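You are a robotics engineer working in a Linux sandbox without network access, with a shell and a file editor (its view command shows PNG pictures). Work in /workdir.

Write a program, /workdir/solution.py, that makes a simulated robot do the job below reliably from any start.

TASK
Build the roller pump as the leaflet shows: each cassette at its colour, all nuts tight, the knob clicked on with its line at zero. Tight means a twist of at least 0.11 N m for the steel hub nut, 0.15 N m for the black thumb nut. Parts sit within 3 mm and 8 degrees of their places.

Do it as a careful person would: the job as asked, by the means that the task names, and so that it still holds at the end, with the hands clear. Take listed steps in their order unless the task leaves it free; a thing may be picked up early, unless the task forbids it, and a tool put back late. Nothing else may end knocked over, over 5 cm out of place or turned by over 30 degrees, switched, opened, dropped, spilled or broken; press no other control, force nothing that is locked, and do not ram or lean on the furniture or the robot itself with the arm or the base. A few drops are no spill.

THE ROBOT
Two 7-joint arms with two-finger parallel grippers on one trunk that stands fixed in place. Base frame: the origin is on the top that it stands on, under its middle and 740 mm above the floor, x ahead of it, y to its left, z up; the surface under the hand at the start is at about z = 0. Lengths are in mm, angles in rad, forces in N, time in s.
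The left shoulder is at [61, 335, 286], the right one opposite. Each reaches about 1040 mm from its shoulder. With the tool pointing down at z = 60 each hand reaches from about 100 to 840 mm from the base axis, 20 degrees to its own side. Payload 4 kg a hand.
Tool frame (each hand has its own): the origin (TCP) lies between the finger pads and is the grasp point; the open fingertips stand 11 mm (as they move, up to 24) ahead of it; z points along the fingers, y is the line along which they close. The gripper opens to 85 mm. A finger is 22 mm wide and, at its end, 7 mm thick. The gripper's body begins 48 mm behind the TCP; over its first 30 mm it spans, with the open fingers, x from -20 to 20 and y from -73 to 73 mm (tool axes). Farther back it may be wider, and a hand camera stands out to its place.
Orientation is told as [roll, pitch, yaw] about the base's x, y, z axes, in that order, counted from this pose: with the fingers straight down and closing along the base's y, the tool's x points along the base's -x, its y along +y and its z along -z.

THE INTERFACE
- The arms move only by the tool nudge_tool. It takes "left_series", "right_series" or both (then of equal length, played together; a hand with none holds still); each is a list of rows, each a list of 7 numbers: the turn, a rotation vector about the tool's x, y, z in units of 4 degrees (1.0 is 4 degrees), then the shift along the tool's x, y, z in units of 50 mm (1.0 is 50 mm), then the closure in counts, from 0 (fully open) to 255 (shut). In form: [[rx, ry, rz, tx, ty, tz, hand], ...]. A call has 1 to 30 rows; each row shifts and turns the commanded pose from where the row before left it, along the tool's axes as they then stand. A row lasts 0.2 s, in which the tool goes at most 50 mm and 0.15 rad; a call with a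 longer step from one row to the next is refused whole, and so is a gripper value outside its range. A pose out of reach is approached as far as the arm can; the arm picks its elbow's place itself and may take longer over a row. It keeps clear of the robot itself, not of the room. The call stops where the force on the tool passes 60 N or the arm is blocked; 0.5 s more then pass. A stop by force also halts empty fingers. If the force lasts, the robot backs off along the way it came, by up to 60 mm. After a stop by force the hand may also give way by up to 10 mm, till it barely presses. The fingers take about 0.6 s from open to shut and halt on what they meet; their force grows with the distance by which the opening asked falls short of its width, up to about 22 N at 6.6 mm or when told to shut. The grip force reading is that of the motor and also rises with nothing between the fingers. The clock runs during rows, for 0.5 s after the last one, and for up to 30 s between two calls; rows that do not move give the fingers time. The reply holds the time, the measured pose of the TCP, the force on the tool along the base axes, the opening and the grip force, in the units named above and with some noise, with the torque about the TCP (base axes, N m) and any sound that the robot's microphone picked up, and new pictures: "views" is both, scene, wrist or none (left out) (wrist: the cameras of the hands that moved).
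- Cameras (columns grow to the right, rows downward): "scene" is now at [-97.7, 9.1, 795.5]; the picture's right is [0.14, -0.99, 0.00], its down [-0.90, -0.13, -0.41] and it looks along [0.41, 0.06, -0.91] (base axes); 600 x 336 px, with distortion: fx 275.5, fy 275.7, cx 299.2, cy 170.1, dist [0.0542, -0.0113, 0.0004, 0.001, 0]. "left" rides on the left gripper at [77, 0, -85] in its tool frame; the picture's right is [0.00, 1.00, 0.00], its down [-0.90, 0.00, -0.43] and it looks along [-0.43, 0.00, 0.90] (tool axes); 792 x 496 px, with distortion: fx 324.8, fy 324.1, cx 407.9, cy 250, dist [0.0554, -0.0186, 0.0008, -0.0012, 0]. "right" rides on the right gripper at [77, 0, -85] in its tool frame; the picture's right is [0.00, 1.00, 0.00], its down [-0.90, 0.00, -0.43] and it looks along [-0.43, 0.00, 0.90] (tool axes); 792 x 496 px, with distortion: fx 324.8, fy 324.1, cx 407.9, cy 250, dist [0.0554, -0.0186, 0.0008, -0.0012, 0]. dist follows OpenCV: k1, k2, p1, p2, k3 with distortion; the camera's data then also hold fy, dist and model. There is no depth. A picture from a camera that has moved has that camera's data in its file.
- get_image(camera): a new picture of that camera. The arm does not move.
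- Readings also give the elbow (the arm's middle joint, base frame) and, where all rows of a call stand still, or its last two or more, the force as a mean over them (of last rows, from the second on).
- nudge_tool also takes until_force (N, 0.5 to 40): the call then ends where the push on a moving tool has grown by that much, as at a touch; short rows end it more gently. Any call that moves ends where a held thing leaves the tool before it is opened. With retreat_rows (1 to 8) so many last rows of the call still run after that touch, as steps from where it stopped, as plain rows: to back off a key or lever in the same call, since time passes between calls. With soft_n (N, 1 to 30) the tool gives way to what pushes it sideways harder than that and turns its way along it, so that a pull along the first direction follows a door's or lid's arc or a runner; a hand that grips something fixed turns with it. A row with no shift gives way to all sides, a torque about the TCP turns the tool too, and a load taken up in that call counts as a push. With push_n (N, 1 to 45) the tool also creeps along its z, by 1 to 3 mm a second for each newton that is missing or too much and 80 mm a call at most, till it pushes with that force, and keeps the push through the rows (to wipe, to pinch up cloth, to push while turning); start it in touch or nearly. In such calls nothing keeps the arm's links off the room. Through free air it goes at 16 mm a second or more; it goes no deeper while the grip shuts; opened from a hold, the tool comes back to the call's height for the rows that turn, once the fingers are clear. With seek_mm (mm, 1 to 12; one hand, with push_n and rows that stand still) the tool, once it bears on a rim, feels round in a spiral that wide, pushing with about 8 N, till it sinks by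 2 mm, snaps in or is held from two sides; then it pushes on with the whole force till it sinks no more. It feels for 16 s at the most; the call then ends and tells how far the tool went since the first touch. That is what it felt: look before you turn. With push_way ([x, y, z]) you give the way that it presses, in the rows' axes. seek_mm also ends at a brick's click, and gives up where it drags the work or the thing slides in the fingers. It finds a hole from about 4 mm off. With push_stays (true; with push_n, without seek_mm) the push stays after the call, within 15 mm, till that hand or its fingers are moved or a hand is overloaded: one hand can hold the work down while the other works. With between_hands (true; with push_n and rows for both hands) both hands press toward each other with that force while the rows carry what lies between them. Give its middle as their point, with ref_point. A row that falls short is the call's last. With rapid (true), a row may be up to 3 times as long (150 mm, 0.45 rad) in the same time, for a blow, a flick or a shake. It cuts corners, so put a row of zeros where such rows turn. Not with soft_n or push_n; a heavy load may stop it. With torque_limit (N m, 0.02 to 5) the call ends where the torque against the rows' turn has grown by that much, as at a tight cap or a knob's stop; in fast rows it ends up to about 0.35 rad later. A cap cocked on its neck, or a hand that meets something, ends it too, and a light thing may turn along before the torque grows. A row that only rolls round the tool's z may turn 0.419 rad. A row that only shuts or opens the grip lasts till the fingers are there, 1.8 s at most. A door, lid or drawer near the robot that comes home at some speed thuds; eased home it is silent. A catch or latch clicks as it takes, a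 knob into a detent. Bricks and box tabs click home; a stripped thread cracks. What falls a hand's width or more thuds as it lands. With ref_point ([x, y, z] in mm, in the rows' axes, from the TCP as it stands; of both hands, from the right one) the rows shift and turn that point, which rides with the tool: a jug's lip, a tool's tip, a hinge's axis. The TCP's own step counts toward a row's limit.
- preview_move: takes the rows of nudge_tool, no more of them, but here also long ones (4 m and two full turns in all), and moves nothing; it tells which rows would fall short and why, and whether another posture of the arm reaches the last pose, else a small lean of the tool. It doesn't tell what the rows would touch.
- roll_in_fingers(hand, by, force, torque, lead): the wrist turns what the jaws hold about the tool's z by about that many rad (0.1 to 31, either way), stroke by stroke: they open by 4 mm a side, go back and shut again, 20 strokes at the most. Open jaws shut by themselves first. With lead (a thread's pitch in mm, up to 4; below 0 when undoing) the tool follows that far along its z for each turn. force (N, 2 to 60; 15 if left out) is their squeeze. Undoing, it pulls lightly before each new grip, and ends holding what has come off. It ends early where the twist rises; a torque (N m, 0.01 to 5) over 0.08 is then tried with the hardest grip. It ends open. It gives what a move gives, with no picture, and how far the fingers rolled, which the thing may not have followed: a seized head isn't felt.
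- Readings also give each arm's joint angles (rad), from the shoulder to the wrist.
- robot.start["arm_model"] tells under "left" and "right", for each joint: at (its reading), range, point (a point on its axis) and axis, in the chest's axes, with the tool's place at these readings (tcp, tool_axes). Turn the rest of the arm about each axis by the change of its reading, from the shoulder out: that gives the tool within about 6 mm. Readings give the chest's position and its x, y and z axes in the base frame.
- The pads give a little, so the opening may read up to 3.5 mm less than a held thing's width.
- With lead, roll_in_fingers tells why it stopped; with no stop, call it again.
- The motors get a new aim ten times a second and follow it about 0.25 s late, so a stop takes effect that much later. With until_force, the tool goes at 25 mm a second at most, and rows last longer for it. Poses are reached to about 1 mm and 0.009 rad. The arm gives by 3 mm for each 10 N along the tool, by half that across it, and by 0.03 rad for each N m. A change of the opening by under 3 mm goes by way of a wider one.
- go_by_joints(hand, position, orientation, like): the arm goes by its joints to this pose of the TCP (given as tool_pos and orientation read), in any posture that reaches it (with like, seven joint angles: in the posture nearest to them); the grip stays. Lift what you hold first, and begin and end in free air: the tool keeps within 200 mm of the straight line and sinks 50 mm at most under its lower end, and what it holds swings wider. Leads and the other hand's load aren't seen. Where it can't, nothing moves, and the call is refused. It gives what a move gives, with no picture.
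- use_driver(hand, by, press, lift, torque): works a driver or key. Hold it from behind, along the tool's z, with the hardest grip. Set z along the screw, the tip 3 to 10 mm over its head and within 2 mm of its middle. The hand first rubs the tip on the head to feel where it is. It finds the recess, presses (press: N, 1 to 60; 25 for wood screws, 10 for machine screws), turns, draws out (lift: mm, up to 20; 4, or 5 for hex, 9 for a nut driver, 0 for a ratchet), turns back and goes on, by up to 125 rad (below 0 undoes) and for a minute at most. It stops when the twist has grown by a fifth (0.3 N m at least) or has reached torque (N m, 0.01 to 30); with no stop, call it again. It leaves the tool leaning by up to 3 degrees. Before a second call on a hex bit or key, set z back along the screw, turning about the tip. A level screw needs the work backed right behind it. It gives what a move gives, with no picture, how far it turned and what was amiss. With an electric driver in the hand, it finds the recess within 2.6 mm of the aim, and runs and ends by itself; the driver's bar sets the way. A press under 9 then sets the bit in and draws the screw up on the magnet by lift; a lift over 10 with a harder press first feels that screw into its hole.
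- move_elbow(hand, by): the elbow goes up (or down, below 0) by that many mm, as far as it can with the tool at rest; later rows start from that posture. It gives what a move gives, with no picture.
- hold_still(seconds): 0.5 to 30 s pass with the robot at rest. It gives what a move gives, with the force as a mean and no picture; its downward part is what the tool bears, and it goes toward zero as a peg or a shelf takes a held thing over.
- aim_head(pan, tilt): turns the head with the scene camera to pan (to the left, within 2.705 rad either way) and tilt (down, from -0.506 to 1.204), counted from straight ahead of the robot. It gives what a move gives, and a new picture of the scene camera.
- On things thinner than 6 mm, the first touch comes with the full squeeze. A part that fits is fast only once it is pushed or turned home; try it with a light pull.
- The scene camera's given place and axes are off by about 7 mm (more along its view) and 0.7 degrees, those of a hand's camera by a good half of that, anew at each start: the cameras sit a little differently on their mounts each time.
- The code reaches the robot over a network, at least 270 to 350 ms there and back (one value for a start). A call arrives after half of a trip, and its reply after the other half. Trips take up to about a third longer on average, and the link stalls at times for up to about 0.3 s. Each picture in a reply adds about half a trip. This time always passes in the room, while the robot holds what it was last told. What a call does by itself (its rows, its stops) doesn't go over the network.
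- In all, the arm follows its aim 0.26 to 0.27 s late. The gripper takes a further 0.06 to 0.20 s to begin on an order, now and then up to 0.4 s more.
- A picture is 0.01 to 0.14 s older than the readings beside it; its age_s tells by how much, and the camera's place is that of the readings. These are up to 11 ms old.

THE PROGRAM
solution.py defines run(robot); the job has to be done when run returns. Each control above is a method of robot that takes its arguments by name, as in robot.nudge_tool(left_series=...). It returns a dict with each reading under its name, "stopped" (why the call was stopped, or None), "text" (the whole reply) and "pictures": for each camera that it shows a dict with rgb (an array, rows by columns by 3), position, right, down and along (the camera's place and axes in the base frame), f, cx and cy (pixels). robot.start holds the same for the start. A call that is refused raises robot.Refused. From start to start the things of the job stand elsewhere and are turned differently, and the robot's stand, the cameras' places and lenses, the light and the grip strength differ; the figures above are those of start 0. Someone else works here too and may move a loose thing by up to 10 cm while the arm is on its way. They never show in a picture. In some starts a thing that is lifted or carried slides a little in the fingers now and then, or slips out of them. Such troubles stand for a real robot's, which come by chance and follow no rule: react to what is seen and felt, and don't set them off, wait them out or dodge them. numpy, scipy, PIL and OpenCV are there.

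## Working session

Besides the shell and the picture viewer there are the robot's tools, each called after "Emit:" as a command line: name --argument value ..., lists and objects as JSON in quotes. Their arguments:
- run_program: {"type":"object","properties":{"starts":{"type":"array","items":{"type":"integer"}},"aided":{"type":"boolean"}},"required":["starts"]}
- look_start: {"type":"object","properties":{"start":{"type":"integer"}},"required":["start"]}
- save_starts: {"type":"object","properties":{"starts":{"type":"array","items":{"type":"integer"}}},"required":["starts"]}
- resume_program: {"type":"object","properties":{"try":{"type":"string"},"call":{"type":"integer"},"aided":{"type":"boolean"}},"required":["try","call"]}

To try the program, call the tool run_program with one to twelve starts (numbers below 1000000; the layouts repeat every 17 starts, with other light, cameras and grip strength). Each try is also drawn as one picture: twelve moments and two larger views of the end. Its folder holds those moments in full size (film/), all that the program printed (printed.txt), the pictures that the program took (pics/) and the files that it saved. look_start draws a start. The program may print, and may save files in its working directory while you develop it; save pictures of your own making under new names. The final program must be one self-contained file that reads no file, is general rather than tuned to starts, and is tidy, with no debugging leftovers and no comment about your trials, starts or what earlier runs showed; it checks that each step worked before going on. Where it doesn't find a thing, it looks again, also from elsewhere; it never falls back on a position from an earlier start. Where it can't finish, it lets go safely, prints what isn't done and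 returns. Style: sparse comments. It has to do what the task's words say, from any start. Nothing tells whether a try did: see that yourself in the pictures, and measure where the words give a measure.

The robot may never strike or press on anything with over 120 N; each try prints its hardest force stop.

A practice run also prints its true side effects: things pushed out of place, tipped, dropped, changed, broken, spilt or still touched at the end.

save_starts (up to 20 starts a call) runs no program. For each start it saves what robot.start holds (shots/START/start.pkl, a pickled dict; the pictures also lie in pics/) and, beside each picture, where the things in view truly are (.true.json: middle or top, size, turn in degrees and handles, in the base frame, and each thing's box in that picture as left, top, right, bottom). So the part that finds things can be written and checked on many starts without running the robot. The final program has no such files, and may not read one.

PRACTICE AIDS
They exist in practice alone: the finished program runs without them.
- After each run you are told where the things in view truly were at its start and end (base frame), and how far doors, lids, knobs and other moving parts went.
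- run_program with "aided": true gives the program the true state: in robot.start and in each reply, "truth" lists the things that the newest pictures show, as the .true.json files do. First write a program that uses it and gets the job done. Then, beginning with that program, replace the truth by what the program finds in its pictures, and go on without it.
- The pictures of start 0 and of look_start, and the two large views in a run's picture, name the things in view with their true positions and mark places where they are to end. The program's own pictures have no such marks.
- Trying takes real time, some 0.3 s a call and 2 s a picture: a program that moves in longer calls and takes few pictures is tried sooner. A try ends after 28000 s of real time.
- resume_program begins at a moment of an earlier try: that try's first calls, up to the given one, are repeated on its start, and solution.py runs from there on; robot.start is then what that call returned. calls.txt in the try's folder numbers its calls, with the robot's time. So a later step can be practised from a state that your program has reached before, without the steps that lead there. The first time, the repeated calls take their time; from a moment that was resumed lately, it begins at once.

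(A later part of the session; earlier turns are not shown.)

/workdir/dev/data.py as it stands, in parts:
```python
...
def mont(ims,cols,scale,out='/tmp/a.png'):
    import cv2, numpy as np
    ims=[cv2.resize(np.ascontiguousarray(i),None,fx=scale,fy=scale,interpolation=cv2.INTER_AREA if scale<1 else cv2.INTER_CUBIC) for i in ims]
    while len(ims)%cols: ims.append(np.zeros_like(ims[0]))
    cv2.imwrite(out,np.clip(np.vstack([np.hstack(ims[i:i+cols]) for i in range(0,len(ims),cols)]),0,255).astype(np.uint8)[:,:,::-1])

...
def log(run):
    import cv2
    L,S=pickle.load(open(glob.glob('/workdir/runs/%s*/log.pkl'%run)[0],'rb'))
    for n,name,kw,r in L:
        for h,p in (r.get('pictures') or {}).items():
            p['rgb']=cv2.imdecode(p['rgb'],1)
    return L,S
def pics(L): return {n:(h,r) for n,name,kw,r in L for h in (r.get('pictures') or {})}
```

```bash
cd /workdir; cut -c1-230 runs/009_start0/printed.txt | grep -v -E "above|sight|plan|in hand,|CHECK" | sed 's/; the commanded pose.*//; s/the force on the tool changed by as much as was asked/touch/' | head -120
```

```text
[150 275] down [-1.04  0.05 -0.04]
[153 278] shut 14.60 [ 0.5   0.22 29.5 ] [-0.04 -0.15 -0.32]
[153 278] held [-0.01  0.05 29.5 ] 0.62
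[156 285] in hand [-0.19  0.1   0.86] [-0.    0.03 -0.  ] 0.88
[156 285] drive [0.17 0.37 0.  ] -0.02 1.00
[156 285] rotor [0.09 0.18 0.6 ] -3.88 0.50
[161 291] settled [-0.17  0.01 26.1 ] [-0.  0.  0.]
   <162 nudge_tool> stopped in row 10 (left hand): touch
[162 294] felt True [ 0.13 -0.49  0.1 ] [0.2 0.5 1.4]
[163 296] pushed [ 0.33 -0.59 -0.2 ] [-1.1   2.04  7.66]
[173 314] down [ 0.61 -0.32  0.01]
[175 317] shut 20.40 [ 0.6  -0.53 30.9 ] [-0.18 -0.25 -0.04]
[175 317] held [ 1.33  0.07 30.88] 0.74
[178 324] in hand [-0.28 -0.02  0.3 ] [ 0.   -0.01 -0.01] 0.65
[178 324] drive [-0.17 -0.2   0.  ] -0.03 0.76
[178 324] rotor [-0.05 -0.11  0.6 ] -4.06 0.35
[183 330] settled [ 0.3  -0.43 23.61] [-0.   -0.01  0.  ]
   <184 nudge_tool> stopped in row 9 (left hand): touch
[184 333] felt True [0.4  0.17 0.11] [-0.1  0.7  0.9]
[185 335] pushed [ 0.4  -0.03 -0.19] [-1.73  1.94  6.97]
[195 350] down [ 2.    0.68 -0.87]
[198 353] shut 24.60 [-0.2   0.63 26.7 ] [-0.37 -0.35  0.25]
[198 353] held [-0.12  0.25 26.7 ] 0.92
[201 360] in hand [ 0.1  -0.05 -0.  ] [0.   0.01 0.  ] 0.96
[201 360] drive [-0.12  0.05  0.  ] -0.04 0.79
[205 364] settled [-0.35  0.2   8.99] [-0.  0.  0.]
   <206 nudge_tool> stopped in row 3 (left hand): touch
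[206 366] felt True [-0.15  0.1   5.99] [ 0.   0.2 -0.1]
[208 370] started [0.35 0.1  5.49] [-0.8  0.5  4.3]
   <209 roll_in_fingers> fingers rolled: 12.497 | strokes: 6
[209 429] rolled [-0.35 -0.4   2.49] [ 0.1  -0.03  0.18] 37.90
   <211 roll_in_fingers> fingers rolled: 12.497 | strokes: 6
[211 490] rolled [ 0.55 -0.1   0.49] [-0.12  0.13  0.02] 37.40
   <213 roll_in_fingers> fingers rolled: 9.041 | strokes: 6 | stopped: the twist at the wrist rose to the torque asked for
[213 545] rolled [-0.05 -0.7  -1.21] [-0.18  0.08 -0.21] 37.40
[223 564] down [ 1.5  -0.28 -0.65]
[227 569] shut 52.10 [ 3.56 -0.1  34.41] [ 0.19  0.28 -0.15]
[227 569] held [ 3.52  0.27 34.46] 0.99
[230 575] in hand [-0.54  0.03  0.76] [ 0.  0. -0.] 0.96
[230 575] drive [ 0.38 -0.38  0.  ] 0.05 0.56
[235 580] settled [ 0.24 -0.1  51.91] [0. 0. 0.]
   <236 nudge_tool> stopped in row 19 (right hand): touch
[236 585] felt True [-0.06 -0.7  -0.09] [0.1 0.8 1.1]
[237 588] pushed [-0.06 -0.7  -0.09] [-1.02 -1.19  6.43]
[248 608] down [-1.46  0.22  0.14]
[251 612] shut 52.10 [ 3.01  0.5  35.09] [ 0.34  0.13 -0.02]
[251 612] held [ 3.08  0.24 35.12] 0.99
   <254 move_elbow> left hand out of reach, approached as far as the arm can: row 1
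[255 621] in hand [-0.12 -0.11  0.03] [-0.  0. -0.] 0.86
[255 621] drive [-0.21  0.44  0.  ] -0.02 0.50
[259 626] settled [-0.11 -0.15 51.67] [-0. -0. -0.]
   <260 nudge_tool> stopped in row 7 (left hand): touch
[260 628] felt True [ 0.69  0.35 37.47] [-1.   0.  -0.5]
   <261 nudge_tool> the left tool went since the first touch: [-0.8, 0.1, -1.1]
[261 648] sought [-0.41  0.85 -1.53] [-0.21 -1.37  5.83]
[262 651] pushed [-0.41  0.85 -1.63] [-0.64  0.08  7.07]
[273 671] down [ 0.57 -0.12 -0.61]
[275 674] shut 49.90 [ 0.48 -0.21 18.7 ] [ 0.08 -0.14  0.  ]
[275 674] held [ 0.45  0.21 18.79] 0.85
[278 684] in hand [0.23 0.1  0.34] [ 0. -0. -0.] 0.78
[278 684] drive [ 0.22 -0.52  0.  ] -0.05 0.55
[285 692] settled [ 0.42  0.22 21.12] [-0.   -0.01 -0.  ]
   <286 nudge_tool> stopped in row 9 (right hand): touch
[286 694] felt True [-0.28  0.42 -0.48] [0.4 0.2 1.1]
[287 697] pushed [-0.18  0.52 -0.58] [-0.29 -1.55  7.43]
[297 713] down [-0.04 -0.81 -1.28]
[300 717] shut 24.70 [-0.46 -0.03 26.9 ] [-0.14  0.01  0.18]
[300 717] held [-0.49  0.26 26.91] 0.89
[303 724] in hand [-0.32 -0.02  0.43] [0.   0.01 0.  ] 0.96
[303 724] drive [-0.15  0.23  0.  ] -0.02 0.68
[307 728] settled [-0.41  0.3   9.59] [-0. -0. -0.]
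   <308 nudge_tool> stopped in row 3 (right hand): touch
[308 730] felt True [-0.11 -0.3   4.69] [-0.2  0.9 -0.3]
[310 734] started [ 0.09 -0.6   4.19] [ 1.7 -4.4  3.8]
   <311 roll_in_fingers> fingers rolled: 12.497 | strokes: 6
[311 794] rolled [ 0.49 -0.4   1.99] [-0.09 -0.12  0.04] 38.00
   <313 roll_in_fingers> fingers rolled: 12.497 | strokes: 6
[313 855] rolled [-0.41  0.1  -1.11] [-0.08  0.32  0.06] 37.70
   <315 roll_in_fingers> fingers rolled: 9.495 | strokes: 6 | stopped: the twist at the wrist rose to the torque asked for
[315 911] rolled [ 0.09  0.2  -2.41] [ 0.   -0.01  0.3 ] 37.40
[324 926] down [-0.55  0.81 -0.88]
[327 930] shut 25.40 [ 0.05 -0.28 27.3 ] [0.15 0.33 0.  ]
[327 930] held [-0.51  0.15 27.29] 0.83
[330 936] in hand [-0.03 -0.05  0.16] [0.   0.01 0.  ] 0.91
[330 936] drive [-0.07  0.2   0.  ] 0.05 0.52
[335 942] settled [-0.03 -0.43  9.3 ] [0.   0.   0.01]
   <336 nudge_tool> stopped in row 3 (right hand): touch
[336 943] felt True [-0.23 -0.53  4.7 ] [-0.4  0.1  0.2]
[338 948] started [-0.13 -0.63  4.2 ] [-2.4 -1.3  4. ]
   <339 roll_in_fingers> fingers rolled: 12.497 | strokes: 6
[339 1008] rolled [ 0.07 -0.73  1.  ] [-0.1   0.    0.13] 37.70
   <341 roll_in_fingers> fingers rolled: 12.497 | strokes: 6
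[341 1069] rolled [-0.23 -0.43 -1.1 ] [ 0.01 -0.02 -0.09] 37.70
   <343 roll_in_fingers> fingers rolled: 9.477 | strokes: 6 | stopped: the twist at the wrist rose to the torque asked for
[343 1127] rolled [-0.23 -0.43 -2.6 ] [-0.01  0.13 -0.2 ] 37.70
[353 1145] down [-0.78  2.7  -1.13]
[356 1148] shut 25.90 [ 0.16  0.39 27.9 ] [-0.27  0.16 -0.08]
[356 1148] held [ 0.04  0.19 27.91] 0.96
[359 1155] in hand [-0.09 -0.02  0.47] [0.   0.02 0.01] 0.91
[359 1155] drive [-0.06 -0.39  0.  ] -0.06 0.70
[366 1163] settled [-0.52  0.29 15.48] [-0.  0.  0.]
   <367 nudge_tool> heard: snap | stopped in row 7 (left hand): touch
[367 1166] felt True [-0.02 -0.21 -0.12] [-0.4 -1.2 -3. ]
[368 1168] pushed [ 0.68 -0.21 -5.42] [-2.9   4.99 15.56]
   <370 nudge_tool> heard: pop
```

View /workdir/runs/009_start0/film.png

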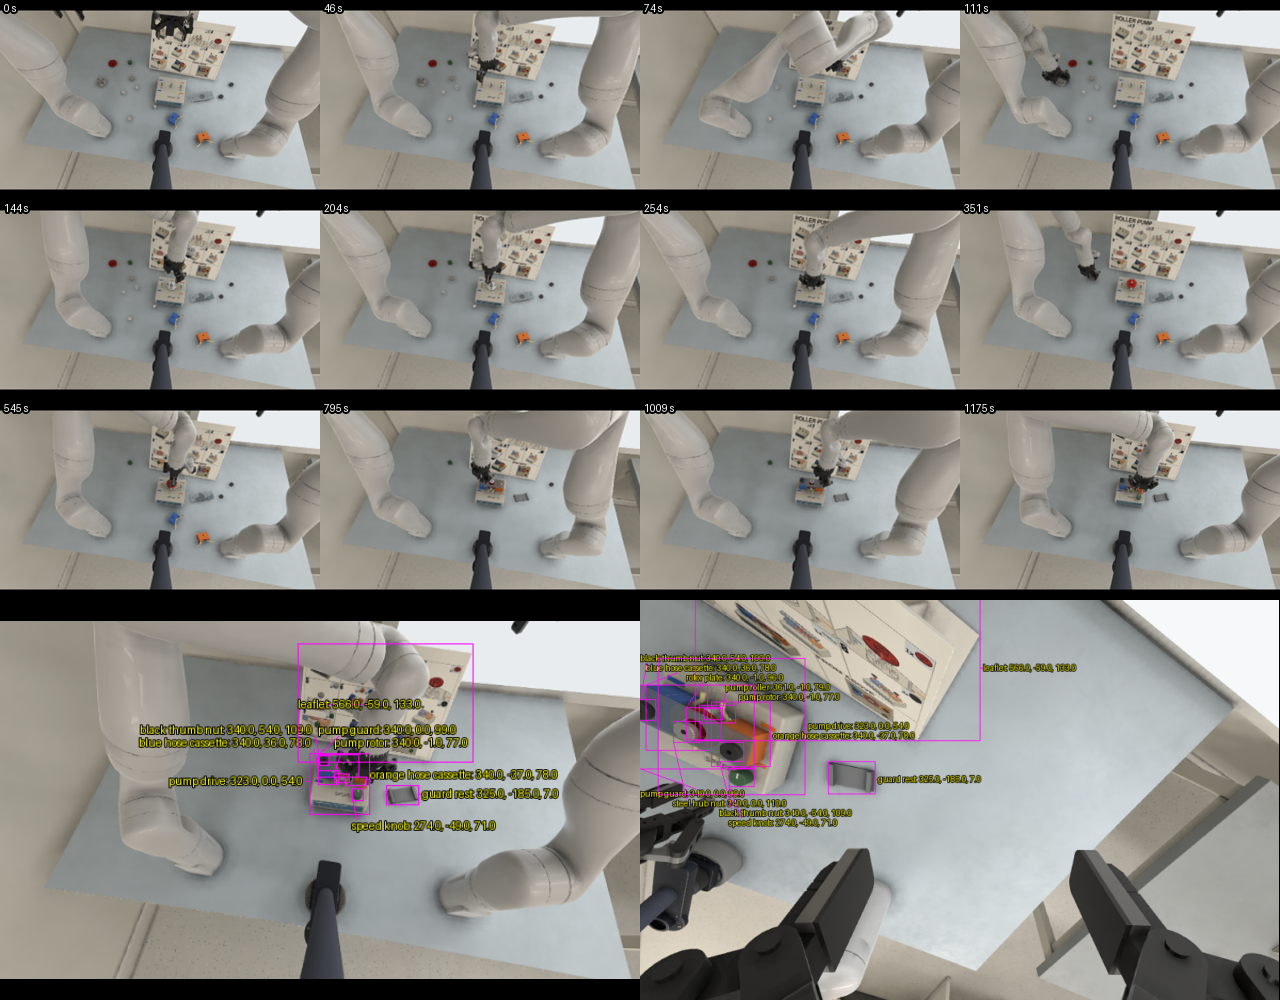

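```bash
cd /workdir/dev
python - <<'E'
from data import *
import numpy as np
np.set_printoptions(precision=2,suppress=True,linewidth=200)
L,S=log('009'); P=pics(L); print(list(P)); print([(n,s['calls']) for n,s in S])
for n,name,kw,r in L:
    if n>=366: print(n,name,{k:v for k,v in kw.items() if 'series' not in k},r['left_tool_pos'],r['left_force'],r['left_wrist_torque'],r['left_width'],r['left_grasp_force'],r.get('heard'),[ (t['centre'],t['yaw']) for t in r['truth'] if 'knob' in t['name']])
    if name=='roll_in_fingers' and n<215: print({k:v for k,v in r.items() if k not in('truth','pictures') and not k.startswith('right')})
    if n==367: print([k for k in r])
ks=[156,178,186,189,201,207,214,216,230,241,255,266,278,291,303,318,330,346,359,369,372]
ks=[k for k in ks if k in P]
ims=[P[k][1]['pictures'][P[k][0]]['rgb'][90:430,238:578] for k in ks]
print(ks)
mont(ims,6,0.95)
E
```

```text
[147, 149, 153, 156, 161, 164, 167, 170, 172, 175, 178, 183, 186, 189, 192, 194, 198, 201, 205, 207, 210, 212, 214, 216, 220, 222, 227, 230, 235, 238, 241, 245, 247, 251, 255, 259, 263, 266, 270, 272, 275, 278, 285, 288, 291, 294, 296, 300, 303, 307, 309, 312, 314, 316, 318, 321, 323, 327, 330, 335, 337, 340, 342, 344, 346, 350, 352, 356, 359, 366, 369, 372]
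[('seat 4', 167), ('seat 5', 189), ('seat 6', 216), ('seat 7', 241), ('seat 8', 266), ('seat 9', 291), ('seat 10', 318), ('seat 11', 346), ('seat 12', 372)]
{'stopped': None, 't': 429.1, 'left_tool_pos': [339.6, -0.5, 131.6], 'left_orientation': [0.01, -0.016, 0.488], 'left_force': [0.5, 0.4, -0.2], 'left_mean force': [0.1, -0.03, 0.18], 'left_wrist_torque': [0.0, -0.01, -0.01], 'left_width': 37.9, 'left_grasp_force': 0.0, 'left_joint angles': [0.419, 0.616, -0.691, 1.792, 0.501, 0.923, 1.318], 'left_elbow': [282.3, 239.1, 630.2], 'chest position': [0.1, -0.1, 285.9], 'chest axes': [[1.0, 0.0, 0.0], [0.0, 1.0, 0.0], [0.0, 0.0, 1.0]], 'head pan, tilt': [0.145, 1.148], 'fingers rolled': 12.497, 'strokes': 6}
{'stopped': None, 't': 489.8, 'left_tool_pos': [340.5, -0.2, 129.6], 'left_orientation': [0.01, -0.017, 0.555], 'left_force': [1.0, -0.5, -0.3], 'left_mean force': [-0.12, 0.13, 0.02], 'left_wrist_torque': [-0.03, 0.01, 0.01], 'left_width': 37.4, 'left_grasp_force': 0.0, 'left_joint angles': [0.429, 0.616, -0.674, 1.792, 0.494, 0.918, 1.26], 'left_elbow': [281.3, 236.6, 634.1], 'chest position': [0.1, -0.1, 285.9], 'chest axes': [[1.0, 0.0, 0.0], [0.0, 1.0, 0.0], [0.0, 0.0, 1.0]], 'head pan, tilt': [0.145, 1.148], 'fingers rolled': 12.497, 'strokes': 6}
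{'stopped': 'the twist at the wrist rose to the torque asked for', 't': 545.3, 'left_tool_pos': [339.9, -0.8, 127.9], 'left_orientation': [-0.005, -0.026, 1.664], 'left_force': [-0.5, -0.1, 0.0], 'left_mean force': [-0.18, 0.08, -0.21], 'left_wrist_torque': [0.0, 0.04, 0.01], 'left_width': 37.4, 'left_grasp_force': 0.1, 'left_joint angles': [0.621, 0.555, -0.375, 1.791, 0.279, 0.867, 0.346], 'left_elbow': [243.1, 206.6, 642.4], 'chest position': [0.1, -0.1, 285.9], 'chest axes': [[1.0, 0.0, 0.0], [0.0, 1.0, 0.0], [0.0, 0.0, 1.0]], 'head pan, tilt': [0.145, 1.148], 'fingers rolled': 9.041, 'strokes': 6}
366 nudge_tool {'views': 'wrist'} [273.1, -47.9, 104.6] [-1.3, 0.1, -0.4] [0.03, 0.06, 0.0] 25.9 21.3 None [([274.0, -48.0, 85.0], -90.0)]
367 nudge_tool {'until_force': 4} [273.6, -48.4, 89.0] [-0.4, -1.2, -3.0] [-0.02, -0.01, 0.0] 25.9 21.3 snap [([274.0, -48.0, 70.0], -90.0)]
['stopped', 't', 'left_tool_pos', 'left_orientation', 'left_force', 'left_wrist_torque', 'left_width', 'left_grasp_force', 'left_joint angles', 'left_elbow', 'right_tool_pos', 'right_orientation', 'right_force', 'right_wrist_torque', 'right_width', 'right_grasp_force', 'right_joint angles', 'right_elbow', "left joints allow a turn about the tool's z of", 'chest position', 'chest axes', 'head pan, tilt', 'heard', 'stopped in row 7 (left hand)', 'truth', 'pictures']
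368 nudge_tool {'push_n': 20} [274.3, -48.4, 83.7] [-3.8, 5.7, 20.5] [0.06, 0.07, -0.01] 25.9 21.6 None [([274.0, -48.0, 70.0], -90.0)]
369 nudge_tool {'views': 'wrist'} [274.3, -48.4, 83.7] [-2.6, 5.8, 19.3] [0.08, 0.06, -0.02] 25.9 21.8 None [([274.0, -48.0, 70.0], -90.0)]
370 nudge_tool {} [274.6, -48.6, 84.7] [0.5, 0.4, -0.1] [0.01, -0.03, 0.03] 31.9 0.0 pop [([274.0, -49.0, 71.0], -90.0)]
371 nudge_tool {} [274.5, -46.0, 168.0] [0.1, 0.2, -1.0] [-0.04, -0.04, 0.04] 31.9 0.0 None [([274.0, -49.0, 71.0], -90.0)]
372 nudge_tool {'views': 'wrist'} [274.4, -46.0, 168.0] [0.5, -0.4, 0.1] [-0.03, -0.03, -0.04] 31.9 0.1 None [([274.0, -49.0, 71.0], -90.0)]
[156, 178, 186, 189, 201, 207, 214, 216, 230, 241, 255, 266, 278, 291, 303, 318, 330, 346, 359, 369, 372]
```

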